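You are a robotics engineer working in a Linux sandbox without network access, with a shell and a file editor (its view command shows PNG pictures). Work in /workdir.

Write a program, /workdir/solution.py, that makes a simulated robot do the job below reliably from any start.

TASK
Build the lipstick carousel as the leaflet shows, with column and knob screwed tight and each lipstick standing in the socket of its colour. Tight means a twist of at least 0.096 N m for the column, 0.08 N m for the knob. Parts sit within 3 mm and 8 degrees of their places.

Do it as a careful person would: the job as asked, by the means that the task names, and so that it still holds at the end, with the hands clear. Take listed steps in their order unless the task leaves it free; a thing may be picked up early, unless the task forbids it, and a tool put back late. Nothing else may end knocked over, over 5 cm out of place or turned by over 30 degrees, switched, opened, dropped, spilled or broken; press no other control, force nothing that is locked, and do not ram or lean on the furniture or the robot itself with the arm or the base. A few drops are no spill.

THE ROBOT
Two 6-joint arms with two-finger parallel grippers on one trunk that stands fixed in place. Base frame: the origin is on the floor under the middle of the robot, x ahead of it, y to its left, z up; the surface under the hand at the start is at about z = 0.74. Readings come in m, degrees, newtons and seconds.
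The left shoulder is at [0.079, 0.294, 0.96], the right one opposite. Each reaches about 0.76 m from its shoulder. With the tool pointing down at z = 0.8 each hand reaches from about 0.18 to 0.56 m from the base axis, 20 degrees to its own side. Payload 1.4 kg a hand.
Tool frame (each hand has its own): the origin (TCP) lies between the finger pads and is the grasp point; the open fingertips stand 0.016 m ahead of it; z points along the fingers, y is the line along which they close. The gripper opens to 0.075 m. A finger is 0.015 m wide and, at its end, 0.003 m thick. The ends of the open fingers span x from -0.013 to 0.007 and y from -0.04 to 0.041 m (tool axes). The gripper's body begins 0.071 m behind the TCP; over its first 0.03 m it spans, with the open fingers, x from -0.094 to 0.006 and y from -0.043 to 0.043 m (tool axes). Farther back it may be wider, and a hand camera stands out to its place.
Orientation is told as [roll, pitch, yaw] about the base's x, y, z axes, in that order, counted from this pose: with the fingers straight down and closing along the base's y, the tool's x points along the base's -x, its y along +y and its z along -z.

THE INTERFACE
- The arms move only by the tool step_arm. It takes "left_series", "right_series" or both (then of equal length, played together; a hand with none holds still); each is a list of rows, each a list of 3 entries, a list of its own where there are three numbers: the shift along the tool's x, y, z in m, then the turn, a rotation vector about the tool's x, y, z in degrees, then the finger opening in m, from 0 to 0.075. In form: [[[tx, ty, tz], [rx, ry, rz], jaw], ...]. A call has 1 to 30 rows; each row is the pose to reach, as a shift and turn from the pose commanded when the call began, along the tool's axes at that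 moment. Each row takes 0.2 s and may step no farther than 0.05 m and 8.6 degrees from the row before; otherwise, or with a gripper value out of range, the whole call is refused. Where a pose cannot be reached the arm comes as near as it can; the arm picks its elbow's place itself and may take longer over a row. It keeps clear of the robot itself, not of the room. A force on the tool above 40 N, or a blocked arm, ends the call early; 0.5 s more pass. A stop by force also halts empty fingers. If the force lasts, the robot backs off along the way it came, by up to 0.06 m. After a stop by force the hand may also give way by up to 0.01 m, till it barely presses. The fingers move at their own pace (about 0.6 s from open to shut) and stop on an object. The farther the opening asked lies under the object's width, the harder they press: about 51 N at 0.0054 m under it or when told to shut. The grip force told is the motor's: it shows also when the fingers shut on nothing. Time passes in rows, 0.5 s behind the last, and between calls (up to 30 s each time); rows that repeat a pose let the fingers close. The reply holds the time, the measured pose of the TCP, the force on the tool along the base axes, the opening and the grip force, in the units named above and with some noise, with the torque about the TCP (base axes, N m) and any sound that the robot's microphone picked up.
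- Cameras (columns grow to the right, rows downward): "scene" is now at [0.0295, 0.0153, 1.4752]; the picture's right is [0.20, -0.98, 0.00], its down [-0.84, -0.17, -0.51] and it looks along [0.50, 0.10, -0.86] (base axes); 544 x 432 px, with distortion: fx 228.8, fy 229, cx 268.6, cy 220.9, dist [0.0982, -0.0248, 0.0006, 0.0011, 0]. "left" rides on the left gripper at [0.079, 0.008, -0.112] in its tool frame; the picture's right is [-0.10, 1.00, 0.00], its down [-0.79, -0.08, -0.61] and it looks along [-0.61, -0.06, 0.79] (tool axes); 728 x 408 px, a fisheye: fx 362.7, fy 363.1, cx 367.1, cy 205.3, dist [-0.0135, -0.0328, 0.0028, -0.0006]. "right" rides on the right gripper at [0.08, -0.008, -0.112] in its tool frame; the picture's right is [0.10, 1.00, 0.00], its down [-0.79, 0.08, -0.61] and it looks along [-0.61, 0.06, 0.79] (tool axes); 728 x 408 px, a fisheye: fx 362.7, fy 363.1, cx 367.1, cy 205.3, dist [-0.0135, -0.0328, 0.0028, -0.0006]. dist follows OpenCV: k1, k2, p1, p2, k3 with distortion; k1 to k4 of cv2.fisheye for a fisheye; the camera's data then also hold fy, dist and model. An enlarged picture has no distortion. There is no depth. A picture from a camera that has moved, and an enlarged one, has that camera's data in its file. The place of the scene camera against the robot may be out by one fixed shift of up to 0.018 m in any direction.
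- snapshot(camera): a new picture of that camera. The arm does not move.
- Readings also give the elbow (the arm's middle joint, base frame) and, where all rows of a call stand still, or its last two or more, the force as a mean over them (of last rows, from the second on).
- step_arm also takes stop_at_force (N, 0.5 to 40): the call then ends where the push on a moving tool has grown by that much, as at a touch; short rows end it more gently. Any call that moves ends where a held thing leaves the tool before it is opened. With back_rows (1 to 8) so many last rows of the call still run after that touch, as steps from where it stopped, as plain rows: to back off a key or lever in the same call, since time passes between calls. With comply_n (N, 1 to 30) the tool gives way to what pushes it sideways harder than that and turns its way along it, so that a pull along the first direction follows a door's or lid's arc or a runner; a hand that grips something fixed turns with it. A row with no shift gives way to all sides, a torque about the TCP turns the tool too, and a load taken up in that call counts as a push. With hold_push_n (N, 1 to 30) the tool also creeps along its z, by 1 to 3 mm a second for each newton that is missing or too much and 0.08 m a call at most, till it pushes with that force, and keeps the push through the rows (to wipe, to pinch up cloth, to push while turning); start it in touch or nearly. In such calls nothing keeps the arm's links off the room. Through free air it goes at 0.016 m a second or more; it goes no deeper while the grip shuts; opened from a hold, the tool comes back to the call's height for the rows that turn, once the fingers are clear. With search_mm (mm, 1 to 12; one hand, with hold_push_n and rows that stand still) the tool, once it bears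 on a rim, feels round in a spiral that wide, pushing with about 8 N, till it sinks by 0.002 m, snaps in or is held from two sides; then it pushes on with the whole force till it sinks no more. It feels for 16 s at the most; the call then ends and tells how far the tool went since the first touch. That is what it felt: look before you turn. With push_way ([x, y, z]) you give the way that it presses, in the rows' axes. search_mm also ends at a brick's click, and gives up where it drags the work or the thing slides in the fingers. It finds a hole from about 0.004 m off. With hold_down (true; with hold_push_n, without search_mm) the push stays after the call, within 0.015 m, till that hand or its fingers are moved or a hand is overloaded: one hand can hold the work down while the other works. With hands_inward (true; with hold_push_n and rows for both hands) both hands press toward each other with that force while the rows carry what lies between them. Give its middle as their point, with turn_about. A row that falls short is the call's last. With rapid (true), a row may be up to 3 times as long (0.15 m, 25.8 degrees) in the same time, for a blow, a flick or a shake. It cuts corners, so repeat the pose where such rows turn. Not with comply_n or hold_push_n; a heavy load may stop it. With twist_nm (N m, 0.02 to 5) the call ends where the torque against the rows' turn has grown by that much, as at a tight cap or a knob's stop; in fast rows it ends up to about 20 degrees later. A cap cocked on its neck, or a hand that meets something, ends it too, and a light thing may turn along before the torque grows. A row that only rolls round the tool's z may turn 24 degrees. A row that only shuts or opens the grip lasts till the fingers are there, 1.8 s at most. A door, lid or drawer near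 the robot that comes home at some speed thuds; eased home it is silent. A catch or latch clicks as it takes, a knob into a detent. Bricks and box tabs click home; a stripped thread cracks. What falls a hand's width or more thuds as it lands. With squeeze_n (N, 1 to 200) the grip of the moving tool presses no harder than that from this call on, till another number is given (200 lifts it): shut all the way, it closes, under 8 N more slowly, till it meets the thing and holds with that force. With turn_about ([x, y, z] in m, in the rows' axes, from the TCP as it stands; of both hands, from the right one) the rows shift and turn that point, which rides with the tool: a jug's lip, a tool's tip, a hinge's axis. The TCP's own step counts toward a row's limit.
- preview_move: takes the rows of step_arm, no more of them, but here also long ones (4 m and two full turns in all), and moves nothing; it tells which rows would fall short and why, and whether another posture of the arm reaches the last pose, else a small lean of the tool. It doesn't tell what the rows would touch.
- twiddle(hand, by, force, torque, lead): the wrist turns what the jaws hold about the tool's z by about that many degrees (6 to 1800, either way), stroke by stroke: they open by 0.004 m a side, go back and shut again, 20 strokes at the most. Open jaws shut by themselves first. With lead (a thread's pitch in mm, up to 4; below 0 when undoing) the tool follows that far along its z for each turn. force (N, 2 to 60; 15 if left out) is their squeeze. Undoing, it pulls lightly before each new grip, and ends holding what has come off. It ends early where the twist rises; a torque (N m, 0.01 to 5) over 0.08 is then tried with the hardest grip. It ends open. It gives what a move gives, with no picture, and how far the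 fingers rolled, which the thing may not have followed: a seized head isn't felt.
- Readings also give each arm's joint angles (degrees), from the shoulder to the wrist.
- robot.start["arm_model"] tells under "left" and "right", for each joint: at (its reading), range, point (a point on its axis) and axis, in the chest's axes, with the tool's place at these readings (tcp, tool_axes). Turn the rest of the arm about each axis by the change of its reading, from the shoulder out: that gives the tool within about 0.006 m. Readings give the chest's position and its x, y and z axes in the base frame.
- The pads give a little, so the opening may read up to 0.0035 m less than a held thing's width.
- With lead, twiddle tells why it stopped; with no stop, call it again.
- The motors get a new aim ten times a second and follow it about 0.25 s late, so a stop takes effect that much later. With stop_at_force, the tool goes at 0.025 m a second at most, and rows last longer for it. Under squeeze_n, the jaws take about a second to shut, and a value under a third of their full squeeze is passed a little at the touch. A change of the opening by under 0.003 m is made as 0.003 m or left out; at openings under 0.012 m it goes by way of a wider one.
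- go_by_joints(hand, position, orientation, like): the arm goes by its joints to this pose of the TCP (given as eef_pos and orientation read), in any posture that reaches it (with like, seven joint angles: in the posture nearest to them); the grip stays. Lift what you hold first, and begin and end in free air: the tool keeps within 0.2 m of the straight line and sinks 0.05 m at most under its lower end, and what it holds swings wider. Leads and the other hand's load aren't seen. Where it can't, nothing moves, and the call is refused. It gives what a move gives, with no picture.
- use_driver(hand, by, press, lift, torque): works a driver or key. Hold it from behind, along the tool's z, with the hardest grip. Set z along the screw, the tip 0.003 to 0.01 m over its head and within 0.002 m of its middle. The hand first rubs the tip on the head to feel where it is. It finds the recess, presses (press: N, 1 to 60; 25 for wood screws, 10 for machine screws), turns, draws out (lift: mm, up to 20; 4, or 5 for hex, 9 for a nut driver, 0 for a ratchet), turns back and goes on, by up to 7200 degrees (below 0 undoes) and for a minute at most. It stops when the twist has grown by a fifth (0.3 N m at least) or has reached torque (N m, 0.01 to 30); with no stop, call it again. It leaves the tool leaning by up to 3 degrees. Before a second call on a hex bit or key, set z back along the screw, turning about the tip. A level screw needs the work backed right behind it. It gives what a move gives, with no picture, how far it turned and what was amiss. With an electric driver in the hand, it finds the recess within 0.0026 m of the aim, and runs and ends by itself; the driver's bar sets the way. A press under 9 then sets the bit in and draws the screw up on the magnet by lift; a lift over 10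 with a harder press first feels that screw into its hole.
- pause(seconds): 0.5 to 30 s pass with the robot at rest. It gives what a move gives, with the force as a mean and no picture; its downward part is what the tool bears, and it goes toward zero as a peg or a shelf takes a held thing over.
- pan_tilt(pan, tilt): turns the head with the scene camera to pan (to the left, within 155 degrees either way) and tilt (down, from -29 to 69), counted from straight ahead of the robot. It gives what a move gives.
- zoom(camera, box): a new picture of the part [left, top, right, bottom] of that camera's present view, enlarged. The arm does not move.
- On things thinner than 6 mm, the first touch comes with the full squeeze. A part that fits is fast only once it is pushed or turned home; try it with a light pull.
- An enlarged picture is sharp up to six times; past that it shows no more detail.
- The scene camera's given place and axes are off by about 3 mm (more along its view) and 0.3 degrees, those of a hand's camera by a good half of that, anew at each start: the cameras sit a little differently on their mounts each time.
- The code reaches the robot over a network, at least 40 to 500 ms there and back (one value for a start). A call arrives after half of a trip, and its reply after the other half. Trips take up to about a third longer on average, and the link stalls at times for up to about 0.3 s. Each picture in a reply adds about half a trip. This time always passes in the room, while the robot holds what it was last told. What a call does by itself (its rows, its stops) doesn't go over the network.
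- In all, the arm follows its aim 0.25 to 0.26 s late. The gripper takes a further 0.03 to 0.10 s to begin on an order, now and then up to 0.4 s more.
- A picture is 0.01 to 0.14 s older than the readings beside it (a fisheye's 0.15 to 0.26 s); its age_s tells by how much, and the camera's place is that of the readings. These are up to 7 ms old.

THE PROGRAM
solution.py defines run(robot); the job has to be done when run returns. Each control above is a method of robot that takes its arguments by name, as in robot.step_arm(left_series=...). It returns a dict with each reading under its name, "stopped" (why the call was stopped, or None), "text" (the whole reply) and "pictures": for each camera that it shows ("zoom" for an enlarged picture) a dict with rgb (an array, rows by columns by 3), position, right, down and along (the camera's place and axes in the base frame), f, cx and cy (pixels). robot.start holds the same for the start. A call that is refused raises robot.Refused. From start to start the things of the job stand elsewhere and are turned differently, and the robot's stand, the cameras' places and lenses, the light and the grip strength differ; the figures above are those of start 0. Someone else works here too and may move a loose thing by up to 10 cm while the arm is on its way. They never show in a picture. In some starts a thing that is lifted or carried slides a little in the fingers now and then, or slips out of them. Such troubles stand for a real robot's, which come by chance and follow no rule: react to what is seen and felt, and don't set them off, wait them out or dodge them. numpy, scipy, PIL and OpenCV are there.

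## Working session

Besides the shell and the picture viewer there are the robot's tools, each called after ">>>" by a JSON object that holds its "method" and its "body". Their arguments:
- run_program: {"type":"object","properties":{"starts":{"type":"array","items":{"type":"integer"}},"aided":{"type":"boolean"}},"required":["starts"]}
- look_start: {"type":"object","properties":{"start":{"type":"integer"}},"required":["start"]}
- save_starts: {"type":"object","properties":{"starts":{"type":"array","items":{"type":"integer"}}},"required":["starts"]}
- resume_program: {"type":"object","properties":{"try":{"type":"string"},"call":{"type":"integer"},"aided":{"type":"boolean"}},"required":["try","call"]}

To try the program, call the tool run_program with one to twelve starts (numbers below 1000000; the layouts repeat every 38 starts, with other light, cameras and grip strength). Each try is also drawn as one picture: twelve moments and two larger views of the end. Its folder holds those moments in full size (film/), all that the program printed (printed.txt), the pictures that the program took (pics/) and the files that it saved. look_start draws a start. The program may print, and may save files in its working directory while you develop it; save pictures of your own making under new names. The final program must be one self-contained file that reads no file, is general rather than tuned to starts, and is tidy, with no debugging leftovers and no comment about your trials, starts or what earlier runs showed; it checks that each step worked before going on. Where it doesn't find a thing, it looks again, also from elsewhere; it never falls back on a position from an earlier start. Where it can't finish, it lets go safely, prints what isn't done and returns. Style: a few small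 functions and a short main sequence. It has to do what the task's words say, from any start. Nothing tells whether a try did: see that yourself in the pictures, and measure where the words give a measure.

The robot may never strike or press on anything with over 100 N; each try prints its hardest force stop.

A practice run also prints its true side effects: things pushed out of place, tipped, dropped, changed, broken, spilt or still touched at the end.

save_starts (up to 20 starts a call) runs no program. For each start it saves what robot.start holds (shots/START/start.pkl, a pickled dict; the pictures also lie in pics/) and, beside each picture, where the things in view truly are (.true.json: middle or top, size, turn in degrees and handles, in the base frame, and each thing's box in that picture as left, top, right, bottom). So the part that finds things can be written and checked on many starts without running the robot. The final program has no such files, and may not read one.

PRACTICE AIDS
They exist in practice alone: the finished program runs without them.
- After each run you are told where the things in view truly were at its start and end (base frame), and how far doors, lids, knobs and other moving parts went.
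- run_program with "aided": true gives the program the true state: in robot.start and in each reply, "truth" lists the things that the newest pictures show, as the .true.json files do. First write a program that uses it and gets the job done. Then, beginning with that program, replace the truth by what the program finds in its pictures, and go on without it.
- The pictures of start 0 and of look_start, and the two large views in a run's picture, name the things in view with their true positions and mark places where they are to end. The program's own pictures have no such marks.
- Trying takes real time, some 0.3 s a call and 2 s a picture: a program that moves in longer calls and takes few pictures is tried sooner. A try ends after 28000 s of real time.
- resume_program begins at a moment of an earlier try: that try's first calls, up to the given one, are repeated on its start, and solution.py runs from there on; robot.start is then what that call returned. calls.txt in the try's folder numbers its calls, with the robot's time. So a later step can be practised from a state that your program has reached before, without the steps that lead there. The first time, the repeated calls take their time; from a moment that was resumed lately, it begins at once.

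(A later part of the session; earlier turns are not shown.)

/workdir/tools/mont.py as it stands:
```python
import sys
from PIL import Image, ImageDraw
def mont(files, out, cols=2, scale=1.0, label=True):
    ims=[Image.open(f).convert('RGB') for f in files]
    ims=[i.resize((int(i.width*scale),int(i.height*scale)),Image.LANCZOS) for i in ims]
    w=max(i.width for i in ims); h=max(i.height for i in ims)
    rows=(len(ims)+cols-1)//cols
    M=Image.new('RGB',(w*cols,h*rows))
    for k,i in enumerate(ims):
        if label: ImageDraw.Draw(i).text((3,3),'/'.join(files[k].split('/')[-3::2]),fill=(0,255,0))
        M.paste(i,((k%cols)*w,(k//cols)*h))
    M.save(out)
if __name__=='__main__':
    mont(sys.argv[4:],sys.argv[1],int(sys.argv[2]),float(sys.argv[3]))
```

```bash
cd /workdir; python3 - <<'EOF'
import pickle, json, glob, numpy as np
for i in list(range(20))+[38,39]:
    T={}
    for c in ('scene','left','right'):
        t=json.load(open(f'shots/{i}/pics/000_{c}.true.json'))
        for o in (t if isinstance(t,list) else t['things']):
            T[(o['name'],tuple(o.get('centre',o.get('top'))))]=o
    s=pickle.load(open(f'shots/{i}/start.pkl','rb'))
    print('---',i,s['left_eef_pos'],s['right_eef_pos'],s.get('head pan, tilt'), s['pictures']['scene']['position'], s['chest position'][2])
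    line=''
    nd=0
    for k,o in T.items():
        if o['name']=='divider':
            nd+=1
            if nd>1: continue
        line+=f"{o['name'].split()[0][:3] if not o['name'].startswith('car') else o['name'][9:]}({k[1][0]*1000:.0f},{k[1][1]*1000:.0f},{k[1][2]*1000:.0f} y{o['yaw']:.0f}{' t%d'%o['tilt'] if o['tilt'] else ''}) "
    print(line)
EOF
python3 tools/mont.py view/a.png 4 0.75 shots/{1,2,3,4,5,6,7,8,9,10,11,38}/pics/000_scene.png
```

```text
--- 0 [0.3376, 0.2069, 0.9718] [0.3121, -0.1221, 0.9717] [11.4, 59.1] [0.0295 0.0153 1.4752] 0.9599
bea(535,135,754 y-80 t26) low(428,431,767 y-25) div(478,268,782 y0) upp(515,-241,764 y117) lip(377,-6,788 y-14) lip(571,204,750 y-91 t90) lip(349,-188,788 y6) lip(412,291,788 y-166) lip(576,-66,750 y-92 t90) col(389,181,764 y48 t90) kno(359,-72,766 y25) foot(430,90,785 y-90) board(430,90,752 y-90) 
--- 1 [0.2692, 0.4544, 0.9705] [0.3014, -0.1439, 0.9719] None [-0.0132  0.3861  1.6509] 0.9598
bea(375,170,754 y102 t27) low(538,354,767 y13) div(528,218,782 y0) upp(541,-288,764 y119) lip(333,-41,750 y88 t90) lip(618,175,750 y90 t90) lip(428,-194,788 y2) lip(617,121,750 y-101 t90) lip(568,37,788 y-105) col(461,-56,765 y135 t89) kno(515,-111,766 y45) foot(480,40,785 y-90) board(480,40,752 y-90) 
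--- 2 [0.2686, 0.4525, 0.9712] [0.3119, -0.1191, 0.9943] None [ 0.1659 -0.0019  1.8149] 0.9599
bea(345,178,756 y113) low(345,360,767 y58) div(428,218,782 y0) upp(489,-280,763 y-44 t11) lip(231,77,750 y93 t90) lip(469,-21,788 y167) lip(255,-161,776 y131) lip(516,-98,750 y-90 t90) lip(385,-155,788 y-32) col(295,-83,764 y3 t90) kno(335,-131,766 y-178) foot(380,40,785 y-90) board(380,40,752 y-90) 
--- 3 [0.2249, 0.4963, 1.0197] [0.3222, -0.0881, 0.9722] None [0.0808 0.2072 1.8475] 0.9601
bea(283,253,756 y-141) low(430,462,767 y106) div(428,318,782 y0) upp(413,-179,764 y-54) lip(362,-24,788 y-8) lip(287,-16,788 y-167) lip(269,-134,776 y-121) lip(326,-7,788 y-9) lip(409,-6,788 y1) col(285,32,764 y-58 t90) kno(411,-55,766 y96) foot(380,140,785 y-90) board(380,140,752 y-90) 
--- 4 [0.2682, 0.4528, 0.9705] [0.2557, -0.098, 1.0079] None [0.2517 0.3331 1.7568] 0.96
bea(450,180,756 y31) low(450,357,767 y-171) div(528,218,782 y0) upp(589,-264,763 y-88 t11) lip(444,-62,788 y101) lip(322,57,750 y-96 t90) lip(330,-166,776 y100) lip(616,133,759 y86 t74) lip(613,-25,768 y69 t56) col(443,-104,764 y19 t90) kno(578,26,766 y-140) foot(480,40,785 y-90) board(480,40,752 y-90) 
--- 5 [0.2911, 0.4166, 0.9697] [0.3454, -0.2612, 0.9721] None [0.1672 0.299  1.7483] 0.9599
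bea(363,102,756 y-96) low(411,305,767 y5) div(428,168,782 y0) upp(340,-352,764 y146) lip(425,-103,788 y-9) lip(466,-80,788 y-19) lip(516,-212,755 y48 t85) lip(230,-103,750 y-91 t90) lip(446,-170,788 y-90) col(274,-153,764 y78 t91) kno(318,-200,766 y-90) foot(380,-10,785 y-90) board(380,-10,752 y-90) 
--- 6 [0.2659, 0.4566, 0.9701] [0.3118, -0.1185, 0.9723] None [0.128  0.5102 1.628 ] 0.9599
bea(418,158,756 y-90) low(396,291,767 y-81) div(528,218,782 y0) upp(448,-240,764 y-87) lip(617,-105,750 y-93 t90) lip(615,27,761 y49 t71) lip(546,-172,788 y-90) lip(462,-124,788 y-95) lip(450,-386,750 y0 t90) col(392,-60,764 y126 t90) kno(403,-121,766 y-5) foot(480,40,785 y-90) board(480,40,752 y-90) 
--- 7 [0.3162, 0.3479, 0.9964] [0.3202, -0.4156, 0.972] None [ 0.2004 -0.0249  1.8386] 0.9599
bea(510,-60,756 y95) low(681,74,767 y-24) div(598,-78,782 y-45) upp(296,-476,762 y-22 t10) lip(293,-295,788 y-118) lip(444,29,750 y45 t90) lip(224,-377,788 y153) lip(337,-211,788 y149) lip(199,-194,750 y-133 t90) col(271,-194,764 y-9 t91) kno(466,-278,766 y135) foot(438,-170,785 y-135) board(438,-170,752 y-135) 
--- 8 [0.345, 0.1935, 0.9718] [0.2569, -0.0908, 1.0012] [9.7, 63.7] [0.0232 0.0119 1.4692] 0.9601
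bea(358,233,756 y-114) low(411,403,767 y-64) div(428,268,782 y0) upp(374,-258,764 y-161) lip(518,58,750 y88 t90) lip(364,1,788 y-167) lip(256,-187,776 y115) lip(520,-78,750 y88 t90) lip(422,-74,788 y164) col(469,130,764 y-43 t90) kno(348,-87,766 y-100) foot(380,90,785 y-90) board(380,90,752 y-90) 
--- 9 [0.3317, 0.2132, 0.9721] [0.2567, -0.0925, 0.9998] [10.2, 59.8] [0.0287 0.0134 1.4742] 0.9601
bea(418,208,756 y-90) low(437,416,767 y48) div(528,268,782 y0) upp(388,-215,764 y-72) lip(473,-108,788 y-69) lip(567,-37,788 y-99) lip(604,-185,776 y132) lip(623,83,750 y-87 t90) lip(319,-88,750 y-89 t90) col(468,255,764 y-152 t90) kno(337,15,754 y-90 t180) foot(480,90,785 y-90) board(480,90,752 y-90) 
--- 10 [0.3419, 0.1977, 0.972] [0.3146, -0.1129, 0.9725] [12.5, 61.9] [0.0252 0.0158 1.4716] 0.96
bea(368,258,756 y-90) low(436,461,767 y48) div(478,318,782 y0) upp(484,-207,764 y110) lip(384,9,788 y39) lip(452,53,788 y116) lip(279,-156,750 y91 t90) lip(434,6,788 y45) lip(491,-46,788 y-63) col(619,-63,752 y-16 t90) kno(285,-27,754 y-122 t180) foot(430,140,785 y-90) board(430,140,752 y-90) 
--- 11 [0.2469, 0.4821, 0.9713] [0.3174, -0.1057, 0.9719] None [0.1449 0.3538 2.1361] 0.96Traceback (most recent call last):
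  File "<stdin>", line 16, in <module>
KeyError: 'yaw'
```

View /workdir/view/a.png

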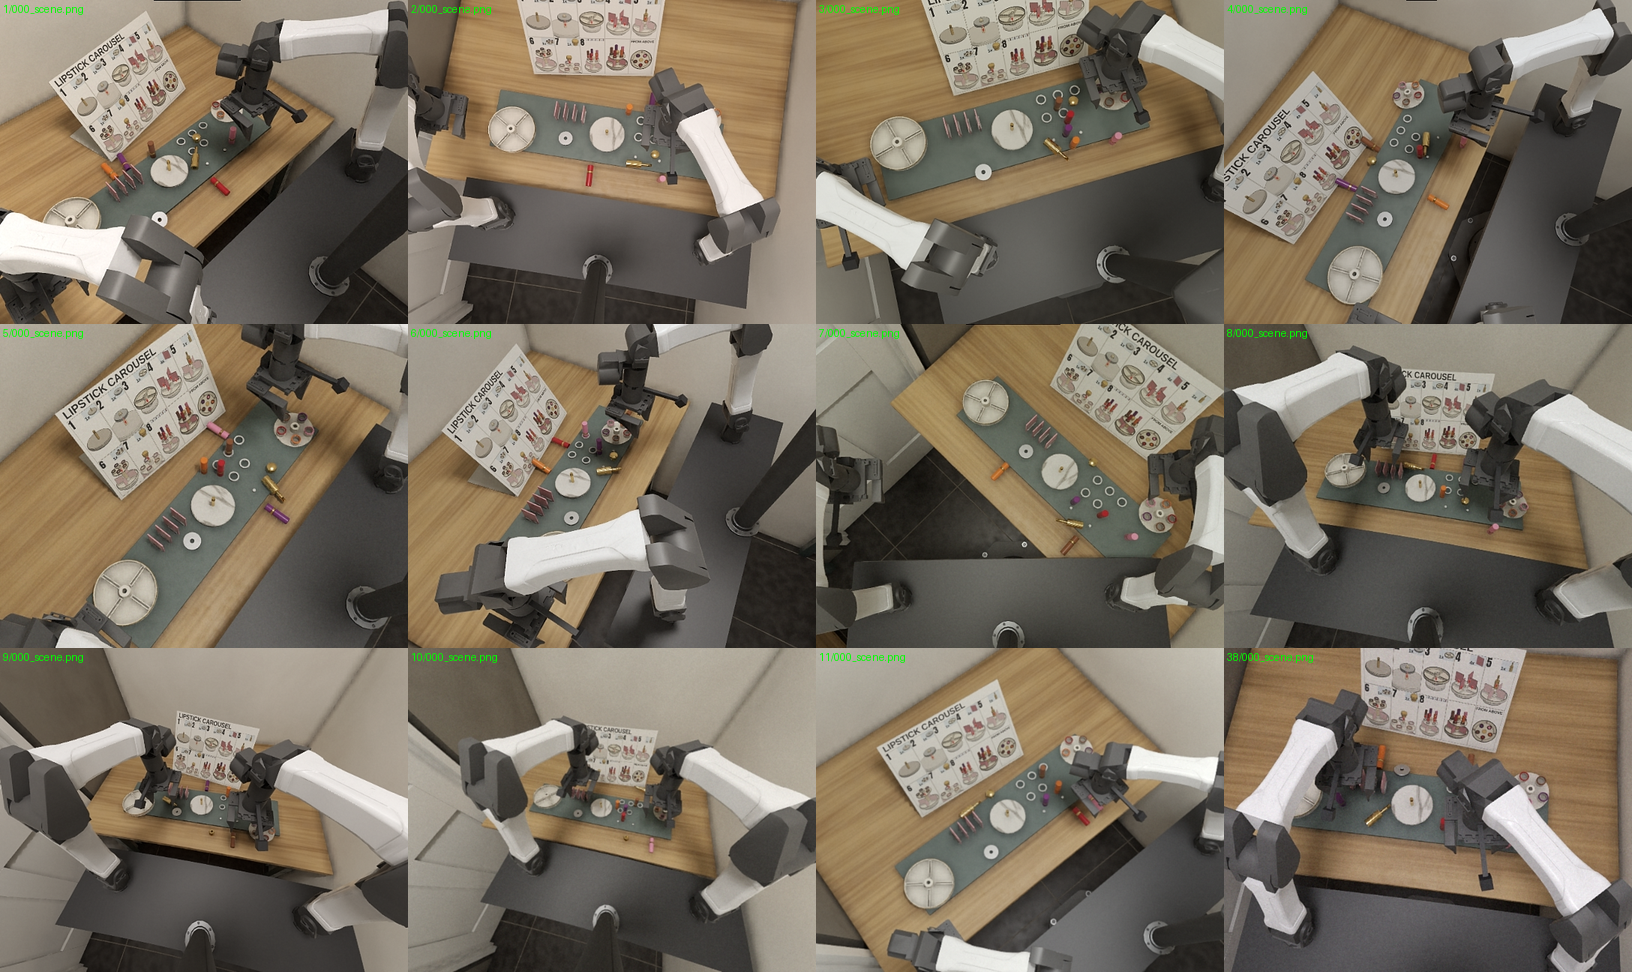

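```bash
cd /workdir; python3 - <<'EOF'
import pickle, json, glob, numpy as np
for i in list(range(11,20))+[38,39,40]:
    T={}
    for c in ('scene','left','right'):
        t=json.load(open(f'shots/{i}/pics/000_{c}.true.json'))
        for o in (t if isinstance(t,list) else t['things']):
            T[(o['name'],tuple(o.get('centre',o.get('top'))))]=o
    s=pickle.load(open(f'shots/{i}/start.pkl','rb'))
    print('---',i,s['left_eef_pos'],s['right_eef_pos'],s.get('head pan, tilt'), s['pictures']['scene']['position'], s['chest position'][2])
    line=''
    nd=0
    for k,o in T.items():
        if o['name']=='divider':
            nd+=1
            if nd>1: continue
        if 'yaw' not in o: print(o); continue
        line+=f"{o['name'].split()[0][:3] if not o['name'].startswith('car') else o['name'][9:]}({k[1][0]*1000:.0f},{k[1][1]*1000:.0f},{k[1][2]*1000:.0f} y{o['yaw']:.0f}{' t%d'%o['tilt'] if o['tilt'] else ''}) "
    print(line)
for i in list(range(20))+[38,39,40,41,42,43]:
    s=pickle.load(open(f'shots/{i}/start.pkl','rb'))
    p=s['pictures']
    print(i, [(c,p[c]['rgb'].shape[:2],p[c]['f'],p[c].get('model')) for c in p], s['left_orientation'], s['right_orientation'])
EOF
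python3 tools/mont.py view/a.png 4 0.75 shots/{12,13,14,15,16,17,18,19,39,40,41,42}/pics/000_scene.png
```

```text
--- 11 [0.2469, 0.4821, 0.9713] [0.3174, -0.1057, 0.9719] None [0.1449 0.3538 2.1361] 0.96
{'name': 'bathroom door', 'centre': [0.05, 0.769, 0.999], 'handles': [[-0.222, 0.849, 0.978]], 'moves': 'turns', 'axis': [0.0, 0.0, -1.0], 'pivot': [0.442, 0.793, 1.0], 'now': 0.0, 'shut_open': [0.0, 100.0], 'box': [571, -70, 751, 209]}
bea(468,208,756 y-90) low(509,423,767 y-37) div(578,268,782 y0) upp(574,-257,764 y91) lip(377,-107,750 y-90 t90) lip(498,-102,788 y-139) lip(388,-177,750 y90 t90) lip(488,-40,788 y-126) lip(575,-98,788 y16) col(629,170,764 y-134 t90) kno(629,87,766 y27) foot(530,90,785 y-90) 
--- 12 [0.3201, 0.2313, 0.9719] [0.322, -0.0879, 0.9723] None [0.0466 0.0648 1.7732] 0.96
bea(395,204,756 y69) low(419,405,767 y-153) div(478,268,782 y0) upp(353,-231,764 y-42) lip(542,-2,776 y48) lip(576,-66,750 y-92 t90) lip(289,-116,750 y-95 t90) lip(337,-21,788 y18) lip(566,60,760 y-76 t72) col(596,242,752 y176 t90) kno(386,-31,766 y-59) foot(430,90,785 y-90) board(430,90,752 y-90) 
--- 13 [0.252, 0.4724, 0.9711] [0.308, -0.1296, 0.9719] None [0.0909 0.1355 1.7883] 0.96
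bea(318,208,756 y-90) low(322,431,767 y-12) div(428,268,782 y0) upp(307,-238,764 y83) lip(236,113,750 y-80 t90) lip(349,-98,788 y24) lip(519,-129,750 y-91 t90) lip(472,17,788 y-23) lip(516,55,759 y88 t76) col(310,-47,764 y147 t90) kno(225,37,754 y-55 t180) foot(380,90,785 y-90) board(380,90,752 y-90) 
--- 14 [0.2495, 0.4753, 0.9717] [0.3171, -0.1044, 0.9721] None [ 0.278  -0.0947  1.7777] 0.9601
bea(323,191,753 y-79 t24) low(382,400,767 y-56) div(478,268,782 y0) upp(377,-187,764 y88) lip(385,-282,788 y42) lip(474,-2,788 y87) lip(584,-234,750 y92 t90) lip(567,-86,750 y91 t90) lip(585,135,750 y83 t90) col(311,75,755 y115 t86) kno(526,69,766 y119) foot(430,90,785 y-90) board(430,90,752 y-90) 
--- 15 [0.2826, 0.4307, 1.0043] [0.2967, -0.1539, 0.9719] None [ 0.151  -0.2592  1.7707] 0.9602
bea(373,-22,753 y16 t24) low(443,352,767 y106) div(528,168,782 y0) upp(572,-290,764 y-167) lip(510,-189,788 y-115) lip(386,102,788 y-89) lip(351,-232,776 y-25) lip(446,-395,788 y51) lip(546,-170,788 y-90) col(584,-5,764 y79 t90) kno(445,-164,766 y-30) foot(480,-10,785 y-90) board(480,-10,752 y-90) 
--- 16 [0.2339, 0.4936, 0.9726] [0.2659, -0.0655, 0.972] None [0.1202 0.6698 1.6413] 0.9601
bea(420,291,756 y-169) low(517,482,767 y81) div(528,318,782 y0) upp(516,-138,764 y-94) lip(450,-245,788 y127) lip(493,351,788 y-180) lip(608,-143,776 y-125) lip(575,156,788 y90) lip(546,-20,788 y-90) col(418,32,795 y-90) kno(337,-30,754 y-111 t180) foot(480,140,785 y-90) board(480,140,752 y-90) 
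--- 17 [0.2985, 0.1511, 1.029] [0.2997, -0.147, 0.972] [5.5, 61.2] [0.0276 0.0071 1.4725] 0.9601
bea(344,209,756 y-33) low(399,381,767 y-60) div(428,218,782 y0) upp(259,-249,761 y-43 t9) lip(515,93,761 y87 t71) lip(238,114,750 y-89 t90) lip(446,-172,788 y-90) lip(334,-56,788 y93) lip(515,-29,763 y3 t69) col(513,35,752 y-162 t90) kno(236,-90,754 y76 t180) foot(380,40,785 y-90) board(380,40,752 y-90) 
--- 18 [0.2978, 0.3991, 0.9707] [0.3508, -0.2667, 0.972] None [-0.1281 -0.3418  1.6368] 0.96
bea(270,-54,752 y11 t21) low(363,294,767 y-143) div(428,168,782 y0) upp(300,-331,764 y94) lip(370,113,788 y-175) lip(228,118,750 y88 t90) lip(502,-274,776 y71) lip(244,-123,750 y90 t90) lip(478,95,788 y156) col(416,-133,764 y176 t90) kno(208,-197,754 y-93 t90) foot(380,-10,785 y-90) board(380,-10,752 y-90) 
--- 19 [0.2528, 0.4721, 0.9717] [0.3196, -0.1001, 0.9721] None [0.1004 0.1271 1.7885] 0.9599
bea(307,232,756 y-91) low(341,397,767 y51) div(428,268,782 y0) upp(397,-260,764 y84) lip(517,-95,750 y91 t90) lip(418,-50,788 y2) lip(412,-153,788 y-113) lip(385,-43,788 y4) lip(237,-86,750 y-90 t90) col(327,-46,764 y165 t90) kno(225,-21,754 y104 t180) foot(380,90,785 y-90) board(380,90,752 y-90) 
--- 38 [0.3692, 0.213, 0.972] [0.2677, -0.0597, 1.0072] None [0.105  0.0106 1.7909] 0.9602
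bea(535,135,754 y-80 t26) low(428,431,767 y-25) div(478,268,782 y0) upp(515,-241,764 y117) lip(377,-6,788 y-14) lip(571,204,750 y-91 t90) lip(349,-188,788 y6) lip(412,291,788 y-166) lip(576,-65,750 y-92 t90) col(389,181,764 y48 t90) kno(359,-72,766 y25) foot(430,90,785 y-90) board(430,90,752 y-90) 
--- 39 [0.2691, 0.454, 0.9703] [0.2954, -0.1553, 1.0133] None [ 0.2837 -0.1532  1.808 ] 0.96
bea(375,170,754 y102 t27) low(538,354,767 y13) div(528,218,782 y0) upp(541,-288,764 y119) lip(333,-41,750 y88 t90) lip(618,175,750 y90 t90) lip(428,-194,788 y2) lip(617,121,750 y-101 t90) lip(568,37,788 y-105) col(461,-56,765 y135 t89) kno(515,-111,766 y45) foot(480,40,785 y-90) board(480,40,752 y-90) 
--- 40 [0.2633, 0.0717, 0.9718] [0.3456, -0.1924, 0.9722] None [0.129  0.2778 1.7805] 0.9598
bea(345,178,756 y113) low(345,360,767 y58) div(428,218,782 y0) upp(489,-280,763 y-44 t11) lip(231,77,750 y93 t90) lip(469,-21,788 y167) lip(255,-161,776 y131) lip(516,-98,750 y-90 t90) lip(385,-155,788 y-32) col(295,-83,764 y3 t90) kno(335,-131,766 y-178) foot(380,40,785 y-90) board(380,40,752 y-90) 
0 [('scene', (432, 544), 228.8, 'radial'), ('right', (408, 728), 362.7, 'fisheye'), ('left', (408, 728), 362.7, 'fisheye')] [-0.2, -0.4, -0.2] [0.0, -0.4, -0.2]
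1 [('scene', (432, 544), 441.4, 'radial'), ('right', (408, 728), 362.7, 'fisheye'), ('left', (408, 728), 362.7, 'fisheye')] [0.5, 0.0, 0.2] [0.2, 0.0, 0.1]
2 [('scene', (432, 544), 417.8, 'radial'), ('right', (408, 728), 362.7, 'fisheye'), ('left', (408, 728), 362.7, 'fisheye')] [0.4, 0.1, 0.2] [0.3, 0.0, 0.1]
3 [('scene', (432, 544), 511.2, 'radial'), ('right', (408, 728), 362.7, 'fisheye'), ('left', (408, 728), 362.7, 'fisheye')] [0.7, 0.1, 0.5] [0.4, -0.1, 0.1]
4 [('scene', (432, 544), 428.7, 'radial'), ('right', (408, 728), 362.7, 'fisheye'), ('left', (408, 728), 362.7, 'fisheye')] [0.5, 0.2, 0.2] [0.0, -0.2, 0.1]
5 [('scene', (432, 544), 511.2, 'radial'), ('right', (408, 728), 362.7, 'fisheye'), ('left', (408, 728), 362.7, 'fisheye')] [0.6, -0.1, 0.1] [0.2, -0.1, 0.1]
6 [('scene', (432, 544), 404.2, 'radial'), ('right', (408, 728), 362.7, 'fisheye'), ('left', (408, 728), 362.7, 'fisheye')] [0.4, 0.1, 0.1] [0.0, 0.2, 0.1]
7 [('scene', (432, 544), 443.2, 'radial'), ('right', (408, 728), 362.7, 'fisheye'), ('left', (408, 728), 362.7, 'fisheye')] [0.4, -0.1, 0.2] [0.0, -0.2, 0.1]
8 [('scene', (432, 544), 264.9, 'radial'), ('right', (408, 728), 362.7, 'fisheye'), ('left', (408, 728), 362.7, 'fisheye')] [0.1, -0.2, -0.1] [0.3, 0.2, 0.2]
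9 [('scene', (432, 544), 214.4, 'radial'), ('right', (408, 728), 362.7, 'fisheye'), ('left', (408, 728), 362.7, 'fisheye')] [-0.2, 0.1, -0.1] [0.2, 0.0, 0.2]
10 [('scene', (432, 544), 193.6, 'radial'), ('right', (408, 728), 362.7, 'fisheye'), ('left', (408, 728), 362.7, 'fisheye')] [-0.3, -0.1, -0.1] [0.4, -0.1, 0.0]
11 [('scene', (432, 544), 575.8, 'radial'), ('right', (408, 728), 362.7, 'fisheye'), ('left', (408, 728), 362.7, 'fisheye')] [0.6, 0.1, 0.2] [0.0, -0.1, 0.2]
12 [('scene', (432, 544), 548.8, 'radial'), ('right', (408, 728), 362.7, 'fisheye'), ('left', (408, 728), 362.7, 'fisheye')] [0.1, 0.0, -0.1] [0.4, 0.0, 0.2]
13 [('scene', (432, 544), 513.7, 'radial'), ('right', (408, 728), 362.7, 'fisheye'), ('left', (408, 728), 362.7, 'fisheye')] [0.6, 0.1, 0.1] [0.2, 0.0, 0.1]
14 [('scene', (432, 544), 452.5, 'radial'), ('right', (408, 728), 362.7, 'fisheye'), ('left', (408, 728), 362.7, 'fisheye')] [0.7, 0.1, 0.2] [0.3, 0.0, 0.1]
15 [('scene', (432, 544), 492.1, 'radial'), ('right', (408, 728), 362.7, 'fisheye'), ('left', (408, 728), 362.7, 'fisheye')] [0.5, -0.1, 0.2] [0.3, -0.1, 0.1]
16 [('scene', (432, 544), 441.2, 'radial'), ('right', (408, 728), 362.7, 'fisheye'), ('left', (408, 728), 362.7, 'fisheye')] [0.4, 0.1, 0.2] [0.2, -0.3, 0.1]
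17 [('scene', (432, 544), 205.1, 'radial'), ('right', (408, 728), 362.7, 'fisheye'), ('left', (408, 728), 362.7, 'fisheye')] [0.1, -0.1, -0.1] [0.2, 0.0, 0.1]
18 [('scene', (432, 544), 496.6, 'radial'), ('right', (408, 728), 362.7, 'fisheye'), ('left', (408, 728), 362.7, 'fisheye')] [0.5, 0.1, 0.2] [0.1, -0.1, 0.1]
19 [('scene', (432, 544), 498.2, 'radial'), ('right', (408, 728), 362.7, 'fisheye'), ('left', (408, 728), 362.7, 'fisheye')] [0.5, 0.1, 0.0] [0.0, -0.3, 0.1]
38 [('scene', (432, 544), 496.5, 'radial'), ('right', (408, 728), 362.7, 'fisheye'), ('left', (408, 728), 362.7, 'fisheye')] [-0.5, -0.3, -0.1] [0.1, -0.4, -0.4]
39 [('scene', (432, 544), 457.7, 'radial'), ('right', (408, 728), 362.7, 'fisheye'), ('left', (408, 728), 362.7, 'fisheye')] [0.5, 0.0, 0.2] [0.2, 0.1, 0.1]
40 [('scene', (432, 544), 502.0, 'radial'), ('right', (408, 728), 362.7, 'fisheye'), ('left', (408, 728), 362.7, 'fisheye')] [-0.2, 0.1, -0.2] [-0.1, -0.2, 0.2]
41 [('scene', (432, 544), 575.8, 'radial'), ('right', (408, 728), 362.7, 'fisheye'), ('left', (408, 728), 362.7, 'fisheye')] [0.3, 0.3, -0.3] [0.2, -0.2, 0.1]
42 [('scene', (432, 544), 405.4, 'radial'), ('right', (408, 728), 362.7, 'fisheye'), ('left', (408, 728), 362.7, 'fisheye')] [0.5, 0.3, 0.2] [0.3, -0.1, 0.1]
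43 [('scene', (432, 544), 192.7, 'radial'), ('right', (408, 728), 362.7, 'fisheye'), ('left', (408, 728), 362.7, 'fisheye')] [0.5, 0.2, 0.1] [0.3, -0.1, 0.1]
```

View /workdir/view/a.png

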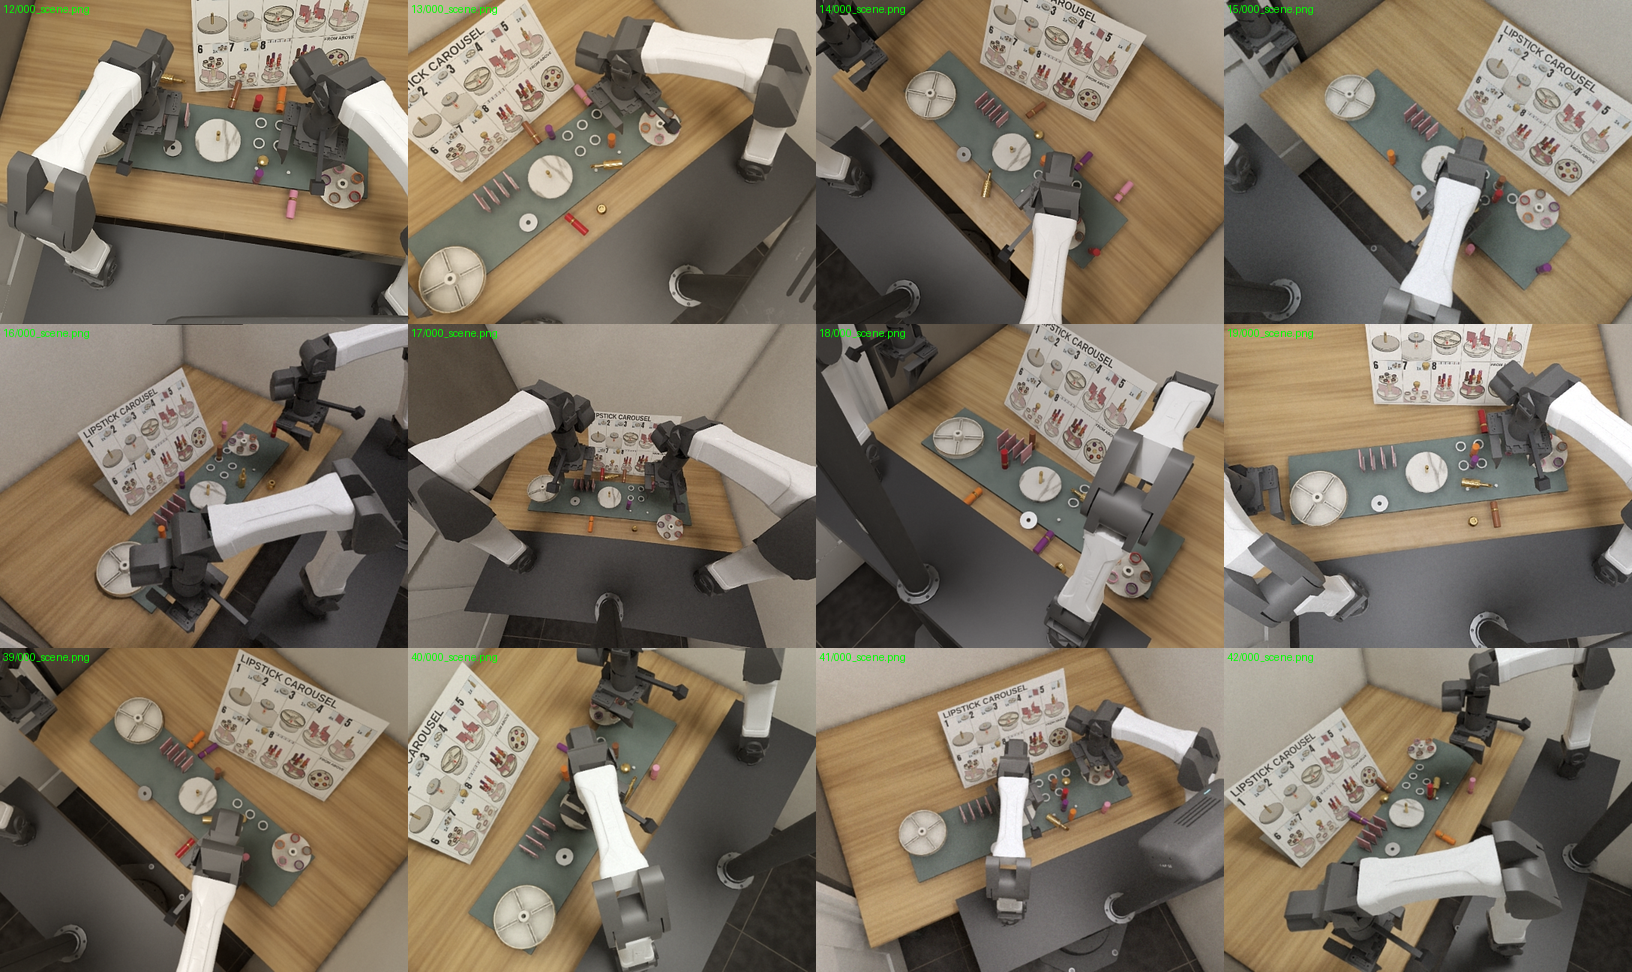

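```bash
cd /workdir; cat > solution.py <<'EOF'
import numpy as np, pickle, time, os
from scipy.spatial.transform import Rotation as Rot
R0=np.diag([-1.,1,-1])
def pose(r,h):
    return np.array(r[h+'_eef_pos']), Rot.from_euler('xyz',r[h+'_orientation'],degrees=True).as_matrix()@R0
def run(robot):
    print(os.getcwd(), os.path.exists('/workdir/tools/mont.py'))
    t=time.time()
    r=robot.step_arm(left_series=[[[0,0,0.02*(i+1)],[0,0,0],0.075] for i in range(3)])
    print(time.time()-t, r.keys(), r['pictures'].keys()); print(r['text'])
    t=time.time()
    r=robot.pause(seconds=1)
    print(time.time()-t, r.keys(), r['pictures'].keys()); print(r['text'])
    t=time.time()
    r=robot.snapshot(camera='left')
    print(time.time()-t, r.keys(), r['pictures'].keys()); print(r['text'])
    t=time.time()
    r=robot.zoom(camera='left',box=[250,50,490,185])
    print(time.time()-t, r.keys(), r['pictures'].keys()); print(r['text'])
    print({k:(v if k!='rgb' else v.shape) for k,v in r['pictures']['zoom'].items()})
    t=time.time()
    r=robot.preview_move(left_series=[[[0,0,0.0],[0,80,0],0.075],[[0,0,0.0],[0,-80,0],0.075],[[0,0,0.0],[80,0,0],0.075]])
    print(time.time()-t, r.keys(), r['pictures'].keys()); print(r['text'])
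    t=time.time()
    r=robot.go_by_joints(hand='right',position=[0.3,-0.4,0.95],orientation=[0,0,0])
    print(time.time()-t, r.keys(), r['pictures'].keys()); print(r['text'])
    t=time.time()
    r=robot.step_arm(left_series=[[[0,0,0.0],[0,0,0],0.0] for i in range(5)],right_series=[[[0,0,0.0],[0,0,0],0.03] for i in range(5)])
    print(time.time()-t, r.keys(), r['pictures'].keys()); print(r['text'])
    r=robot.snapshot(camera='left')
    r=robot.snapshot(camera='right')
    r=robot.zoom(camera='right',box=[0,0,728,408])
    print({k:(v if k!='rgb' else v.shape) for k,v in r['pictures']['zoom'].items()})
    try:
        r=robot.pan_tilt(pan=0,tilt=60); print(r['text'])
    except Exception as e: print(repr(e))
EOF
```

```text
(no output)
```

>>> {"method": "run_program", "body": {"starts": [3]}}

```text
start 3: the program ran to its end; ended at 9 s after 11 calls; force stops 0; side effects: none; picture: runs/004_start3/film.png
truly, at the start (base frame, m): bearing ring middle [0.283, 0.253, 0.756], turned -141.0 degrees; lower tier middle [0.43, 0.462, 0.767], turned 106.0 degrees; divider middle [0.428, 0.318, 0.782], turned 0.0 degrees; divider middle [0.428, 0.288, 0.782], turned 0.0 degrees; divider middle [0.428, 0.258, 0.782], turned 0.0 degrees; divider middle [0.428, 0.228, 0.782], turned 0.0 degrees; upper tier middle [0.413, -0.179, 0.764], turned -54.0 degrees; lipstick middle [0.362, -0.024, 0.788], turned -8.0 degrees; lipstick middle [0.287, -0.016, 0.788], turned -167.0 degrees; lipstick middle [0.269, -0.134, 0.776], turned -121.0 degrees; lipstick middle [0.326, -0.007, 0.788], turned -9.0 degrees; lipstick middle [0.409, -0.006, 0.788], turned 1.0 degrees; column middle [0.285, 0.032, 0.764], turned -58.0 degrees; knob middle [0.411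, -0.055, 0.766], turned 96.0 degrees; carousel foot middle [0.38, 0.14, 0.785], turned -90.0 degrees; carousel board middle [0.38, 0.14, 0.752], turned -90.0 degrees
truly, at the end (base frame, m): bearing ring middle [0.283, 0.253, 0.756], turned -141.0 degrees; lower tier middle [0.43, 0.462, 0.767], turned 106.0 degrees; divider middle [0.428, 0.318, 0.782], turned 0.0 degrees; divider middle [0.428, 0.288, 0.782], turned 0.0 degrees; divider middle [0.428, 0.258, 0.782], turned 0.0 degrees; divider middle [0.428, 0.228, 0.782], turned 0.0 degrees; upper tier middle [0.413, -0.179, 0.764], turned -54.0 degrees; lipstick middle [0.362, -0.024, 0.788], turned -8.0 degrees; lipstick middle [0.287, -0.016, 0.788], turned -167.0 degrees; lipstick middle [0.269, -0.134, 0.776], turned -121.0 degrees; lipstick middle [0.326, -0.007, 0.788], turned -9.0 degrees; lipstick middle [0.409, -0.006, 0.788], turned 1.0 degrees; column middle [0.285, 0.032, 0.764], turned -58.0 degrees; knob middle [0.411, -0.055, 0.766], turned 96.0 degrees; bathroom door middle [-0.1, 0.819, 0.999], turned to 0.0 degrees (shut 0.0, open 100.0); carousel foot middle [0.38, 0.14, 0.785], turned -90.0 degrees
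truly, parts that move: bathroom door turns from 0 (shut) to 100 (open) degrees: 0 at the start, 0 to 0 on the way, 0 at the end
.9602]
left_orientation: [0.7, 0.1, 0.3]
left_force: [-0.3, -0.4, 0.1]
left_torque: [-0.03, 0.0, -0.01]
left_gripper_width: 0.0749
left_finger_force: 0.0
left_joint angles: [-42.8, 3.2, 0.0, 105.8, 70.6, 90.6, -42.5]
left_elbow: [0.0859, 0.3241, 1.2239]
right_eef_pos: [0.3059, -0.391, 0.9506]
right_orientation: [2.1, -1.7, 0.8]
right_force: [5.3, 10.1, 5.5]
right_torque: [-1.25, 0.05, 0.51]
right_gripper_width: 0.0741
right_finger_force: 0.1
right_joint angles: [-18.7, 6.5, 0.0, 104.2, 68.5, 87.4, -19.5]
right_elbow: [0.107, -0.3161, 1.222]
chest position: [-0.0, 0.0003, 0.9601]
chest axes: [[1.0, -0.0001, 0.0], [0.0001, 1.0, -0.0004], [0.0, 0.0004, 1.0]]
2.0131642818450928 dict_keys(['stopped', 'text', 'clock', 'left_eef_pos', 'left_orientation', 'left_force', 'left_mean force', 'left_torque', 'left_gripper_width', 'left_finger_force', 'left_joint angles', 'left_elbow', 'right_eef_pos', 'right_orientation', 'right_force', 'right_mean force', 'right_torque', 'right_gripper_width', 'right_finger_force', 'right_joint angles', 'right_elbow', "left joints allow a turn about the tool's z of", "right joints allow a turn about the tool's z of", 'the right forearm leant on something, up to 7 N', 'chest position', 'chest axes', 'pictures']) dict_keys([])
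clock: 7.5
left_eef_pos: [0.2257, 0.4961, 0.9595]
left_orientation: [0.6, 0.2, 0.3]
left_force: [-0.5, -0.8, -1.8]
left_mean force: [-1.28, -0.36, -0.33]
left_torque: [0.04, -0.04, -0.03]
left_gripper_width: 0.0
left_finger_force: 37.5
left_joint angles: [-42.8, 3.3, 0.0, 105.9, 70.5, 90.6, -42.5]
left_elbow: [0.0859, 0.3241, 1.2239]
right_eef_pos: [0.3019, -0.3982, 0.9501]
right_orientation: [0.4, -0.6, 0.2]
right_force: [3.0, 2.4, 0.7]
right_mean force: [2.82, 2.41, 1.32]
right_torque: [0.01, -0.04, 0.02]
right_gripper_width: 0.0296
right_finger_force: 0.2
right_joint angles: [-19.2, 6.5, 0.0, 104.5, 68.6, 89.5, -19.4]
right_elbow: [0.107, -0.3161, 1.222]
left joints allow a turn about the tool's z of: [70.0, -170.0]
right joints allow a turn about the tool's z of: [140.0, -100.0]
the right forearm leant on something, up to 7 N
chest position: [-0.0, 0.0001, 0.9601]
chest axes: [[1.0, 0.0, 0.0], [0.0, 1.0, -0.0001], [0.0, 0.0001, 1.0]]
{'position': array([ 0.2215, -0.4065,  1.0613]), 'right': array([-0.101 ,  0.9949,  0.0063]), 'down': array([0.7799, 0.0753, 0.6213]), 'along': array([ 0.6176,  0.0677, -0.7835]), 'f': 169.7, 'cx': 363.9, 'cy': 363.9, 'age_s': 0.216, 'rgb': (728, 728, 3)}
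Refused('no such method')
```

```bash
cd /workdir; d=$(ls -d runs/* | tail -1); cat $d/printed.txt; cat $d/calls.txt; ls $d/pics
```

```text
/workdir/runs/004_start3 True
0.9996674060821533 dict_keys(['stopped', 'text', 'clock', 'left_eef_pos', 'left_orientation', 'left_force', 'left_torque', 'left_gripper_width', 'left_finger_force', 'left_joint angles', 'left_elbow', 'right_eef_pos', 'right_orientation', 'right_force', 'right_torque', 'right_gripper_width', 'right_finger_force', 'right_joint angles', 'right_elbow', "left joints allow a turn about the tool's z of", 'chest position', 'chest axes', 'pictures']) dict_keys([])
clock: 1.3
left_eef_pos: [0.2257, 0.4965, 0.9603]
left_orientation: [0.7, 0.1, 0.4]
left_force: [-0.4, 0.8, 0.6]
left_torque: [-0.03, 0.06, -0.01]
left_gripper_width: 0.0749
left_finger_force: 0.0
left_joint angles: [-42.9, 3.2, 0.0, 105.8, 70.6, 90.6, -42.5]
left_elbow: [0.0848, 0.3239, 1.224]
right_eef_pos: [0.3221, -0.0879, 0.9722]
right_orientation: [0.5, -0.1, 0.1]
right_force: [-0.2, 0.0, -0.4]
right_torque: [0.02, 0.01, -0.01]
right_gripper_width: 0.0749
right_finger_force: 0.1
right_joint angles: [34.6, 22.0, 0.0, 80.0, 77.6, 89.7, 34.4]
right_elbow: [0.158, -0.2329, 1.2051]
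left joints allow a turn about the tool's z of: [70.0, -170.0]
chest position: [-0.0, -0.0, 0.9601]
chest axes: [[1.0, 0.0, 0.0], [0.0, 1.0, 0.0], [0.0, 0.0, 1.0]]
1.2790143489837646 dict_keys(['stopped', 'text', 'clock', 'left_eef_pos', 'left_orientation', 'left_force', 'left_mean force', 'left_torque', 'left_gripper_width', 'left_finger_force', 'left_joint angles', 'left_elbow', 'right_eef_pos', 'right_orientation', 'right_force', 'right_mean force', 'right_torque', 'right_gripper_width', 'right_finger_force', 'right_joint angles', 'right_elbow', 'chest position', 'chest axes', 'pictures']) dict_keys([])
clock: 3.1
left_eef_pos: [0.2257, 0.4964, 0.9602]
left_orientation: [0.7, 0.1, 0.4]
left_force: [-0.7, 0.1, 0.4]
left_mean force: [-0.24, 0.35, 1.05]
left_torque: [-0.01, 0.02, 0.0]
left_gripper_width: 0.0749
left_finger_force: 0.1
left_joint angles: [-42.9, 3.2, 0.0, 105.8, 70.6, 90.6, -42.5]
left_elbow: [0.0848, 0.3239, 1.224]
right_eef_pos: [0.3222, -0.0879, 0.9722]
right_orientation: [0.5, -0.1, 0.1]
right_force: [-1.0, -0.7, 0.3]
right_mean force: [-0.18, 0.22, 0.01]
right_torque: [-0.02, 0.02, -0.01]
right_gripper_width: 0.0749
right_finger_force: 0.1
right_joint angles: [34.6, 22.0, 0.0, 80.0, 77.6, 89.7, 34.4]
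right_elbow: [0.158, -0.2329, 1.2051]
chest position: [-0.0, -0.0, 0.9601]
chest axes: [[1.0, 0.0, 0.0], [0.0, 1.0, 0.0], [0.0, 0.0, 1.0]]
0.8192522525787354 dict_keys(['stopped', 'text', 'taken', 'pictures']) dict_keys(['left'])
taken
0.8625268936157227 dict_keys(['stopped', 'text', '2.71 times; it has an f, cx and cy of its own', 'pictures']) dict_keys(['zoom'])
2.71 times; it has an f, cx and cy of its own
{'position': array([0.1461, 0.5029, 1.073 ]), 'right': array([0.0908, 0.9958, 0.0127]), 'down': array([ 0.7885, -0.0797,  0.6099]), 'along': array([ 0.6083, -0.0454, -0.7924]), 'f': 982.8, 'cx': 354.2, 'cy': 627.1, 'age_s': 0.23, 'rgb': (728, 728, 3)}
0.40135669708251953 dict_keys(['stopped', 'text', 'left hand would fall short', 'pictures']) dict_keys([])
left hand would fall short: row 1, 2, 3 (row 1: joint 4 at its end (1 is at the shoulder); short by 0.001 m and 53.0 degrees; no clear posture reaches the last pose from here)
1.228832721710205 dict_keys(['stopped', 'text', 'clock', 'left_eef_pos', 'left_orientation', 'left_force', 'left_torque', 'left_gripper_width', 'left_finger_force', 'left_joint angles', 'left_elbow', 'right_eef_pos', 'right_orientation', 'right_force', 'right_torque', 'right_gripper_width', 'right_finger_force', 'right_joint angles', 'right_elbow', 'chest position', 'chest axes', 'pictures']) dict_keys([])
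clock: 5.4
left_eef_pos: [0.2258, 0.4962, 0.9602]
left_orientation: [0.7, 0.1, 0.3]
left_force: [-0.3, -0.4, 0.1]
left_torque: [-0.03, 0.0, -0.01]
left_gripper_width: 0.0749
left_finger_force: 0.0
left_joint angles: [-42.8, 3.2, 0.0, 105.8, 70.6, 90.6, -42.5]
left_elbow: [0.0859, 0.3241, 1.2239]
right_eef_pos: [0.3059, -0.391, 0.9506]
right_orientation: [2.1, -1.7, 0.8]
right_force: [5.3, 10.1, 5.5]
right_torque: [-1.25, 0.05, 0.51]
right_gripper_width: 0.0741
right_finger_force: 0.1
right_joint angles: [-18.7, 6.5, 0.0, 104.2, 68.5, 87.4, -19.5]
right_elbow: [0.107, -0.3161, 1.222]
chest position: [-0.0, 0.0003, 0.9601]
chest axes: [[1.0, -0.0001, 0.0], [0.0001, 1.0, -0.0004], [0.0, 0.0004, 1.0]]
2.0131642818450928 dict_keys(['stopped', 'text', 'clock', 'left_eef_pos', 'left_orientation', 'left_force', 'left_mean force', 'left_torque', 'left_gripper_width', 'left_finger_force', 'left_joint angles', 'left_elbow', 'right_eef_pos', 'right_orientation', 'right_force', 'right_mean force', 'right_torque', 'right_gripper_width', 'right_finger_force', 'right_joint angles', 'right_elbow', "left joints allow a turn about the tool's z of", "right joints allow a turn about the tool's z of", 'the right forearm leant on something, up to 7 N', 'chest position', 'chest axes', 'pictures']) dict_keys([])
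clock: 7.5
left_eef_pos: [0.2257, 0.4961, 0.9595]
left_orientation: [0.6, 0.2, 0.3]
left_force: [-0.5, -0.8, -1.8]
left_mean force: [-1.28, -0.36, -0.33]
left_torque: [0.04, -0.04, -0.03]
left_gripper_width: 0.0
left_finger_force: 37.5
left_joint angles: [-42.8, 3.3, 0.0, 105.9, 70.5, 90.6, -42.5]
left_elbow: [0.0859, 0.3241, 1.2239]
right_eef_pos: [0.3019, -0.3982, 0.9501]
right_orientation: [0.4, -0.6, 0.2]
right_force: [3.0, 2.4, 0.7]
right_mean force: [2.82, 2.41, 1.32]
right_torque: [0.01, -0.04, 0.02]
right_gripper_width: 0.0296
right_finger_force: 0.2
right_joint angles: [-19.2, 6.5, 0.0, 104.5, 68.6, 89.5, -19.4]
right_elbow: [0.107, -0.3161, 1.222]
left joints allow a turn about the tool's z of: [70.0, -170.0]
right joints allow a turn about the tool's z of: [140.0, -100.0]
the right forearm leant on something, up to 7 N
chest position: [-0.0, 0.0001, 0.9601]
chest axes: [[1.0, 0.0, 0.0], [0.0, 1.0, -0.0001], [0.0, 0.0001, 1.0]]
{'position': array([ 0.2215, -0.4065,  1.0613]), 'right': array([-0.101 ,  0.9949,  0.0063]), 'down': array([0.7799, 0.0753, 0.6213]), 'along': array([ 0.6176,  0.0677, -0.7835]), 'f': 169.7, 'cx': 363.9, 'cy': 363.9, 'age_s': 0.216, 'rgb': (728, 728, 3)}
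Refused('no such method')
1 1.3 s step_arm
2 3.1 s pause
3 3.3 s snapshot
4 3.6 s zoom
5 3.9 s preview_move
6 5.4 s go_by_joints
7 7.5 s step_arm
8 7.7 s snapshot
9 7.9 s snapshot
10 8.2 s zoom
000_left.json
000_left.png
000_right.json
000_right.png
000_scene.json
000_scene.png
003_left.json
003_left.png
004_zoom.json
004_zoom.png
009_left.json
009_left.png
010_right.json
010_right.png
011_zoom.json
011_zoom.png
```

```bash
cd /workdir; d=runs/004_start3; ls $d/film; python3 tools/mont.py view/a.png 2 1.0 $d/film/11*.png $d/pics/010_right.png $d/pics/009_left.png $d/pics/004_zoom.png
```

```text
00_0s.png
01_0s.png
02_0s.png
03_5s.png
04_5s.png
05_5s.png
06_5s.png
07_5s.png
08_5s.png
09_9s.png
10_9s.png
11_9s.png
```

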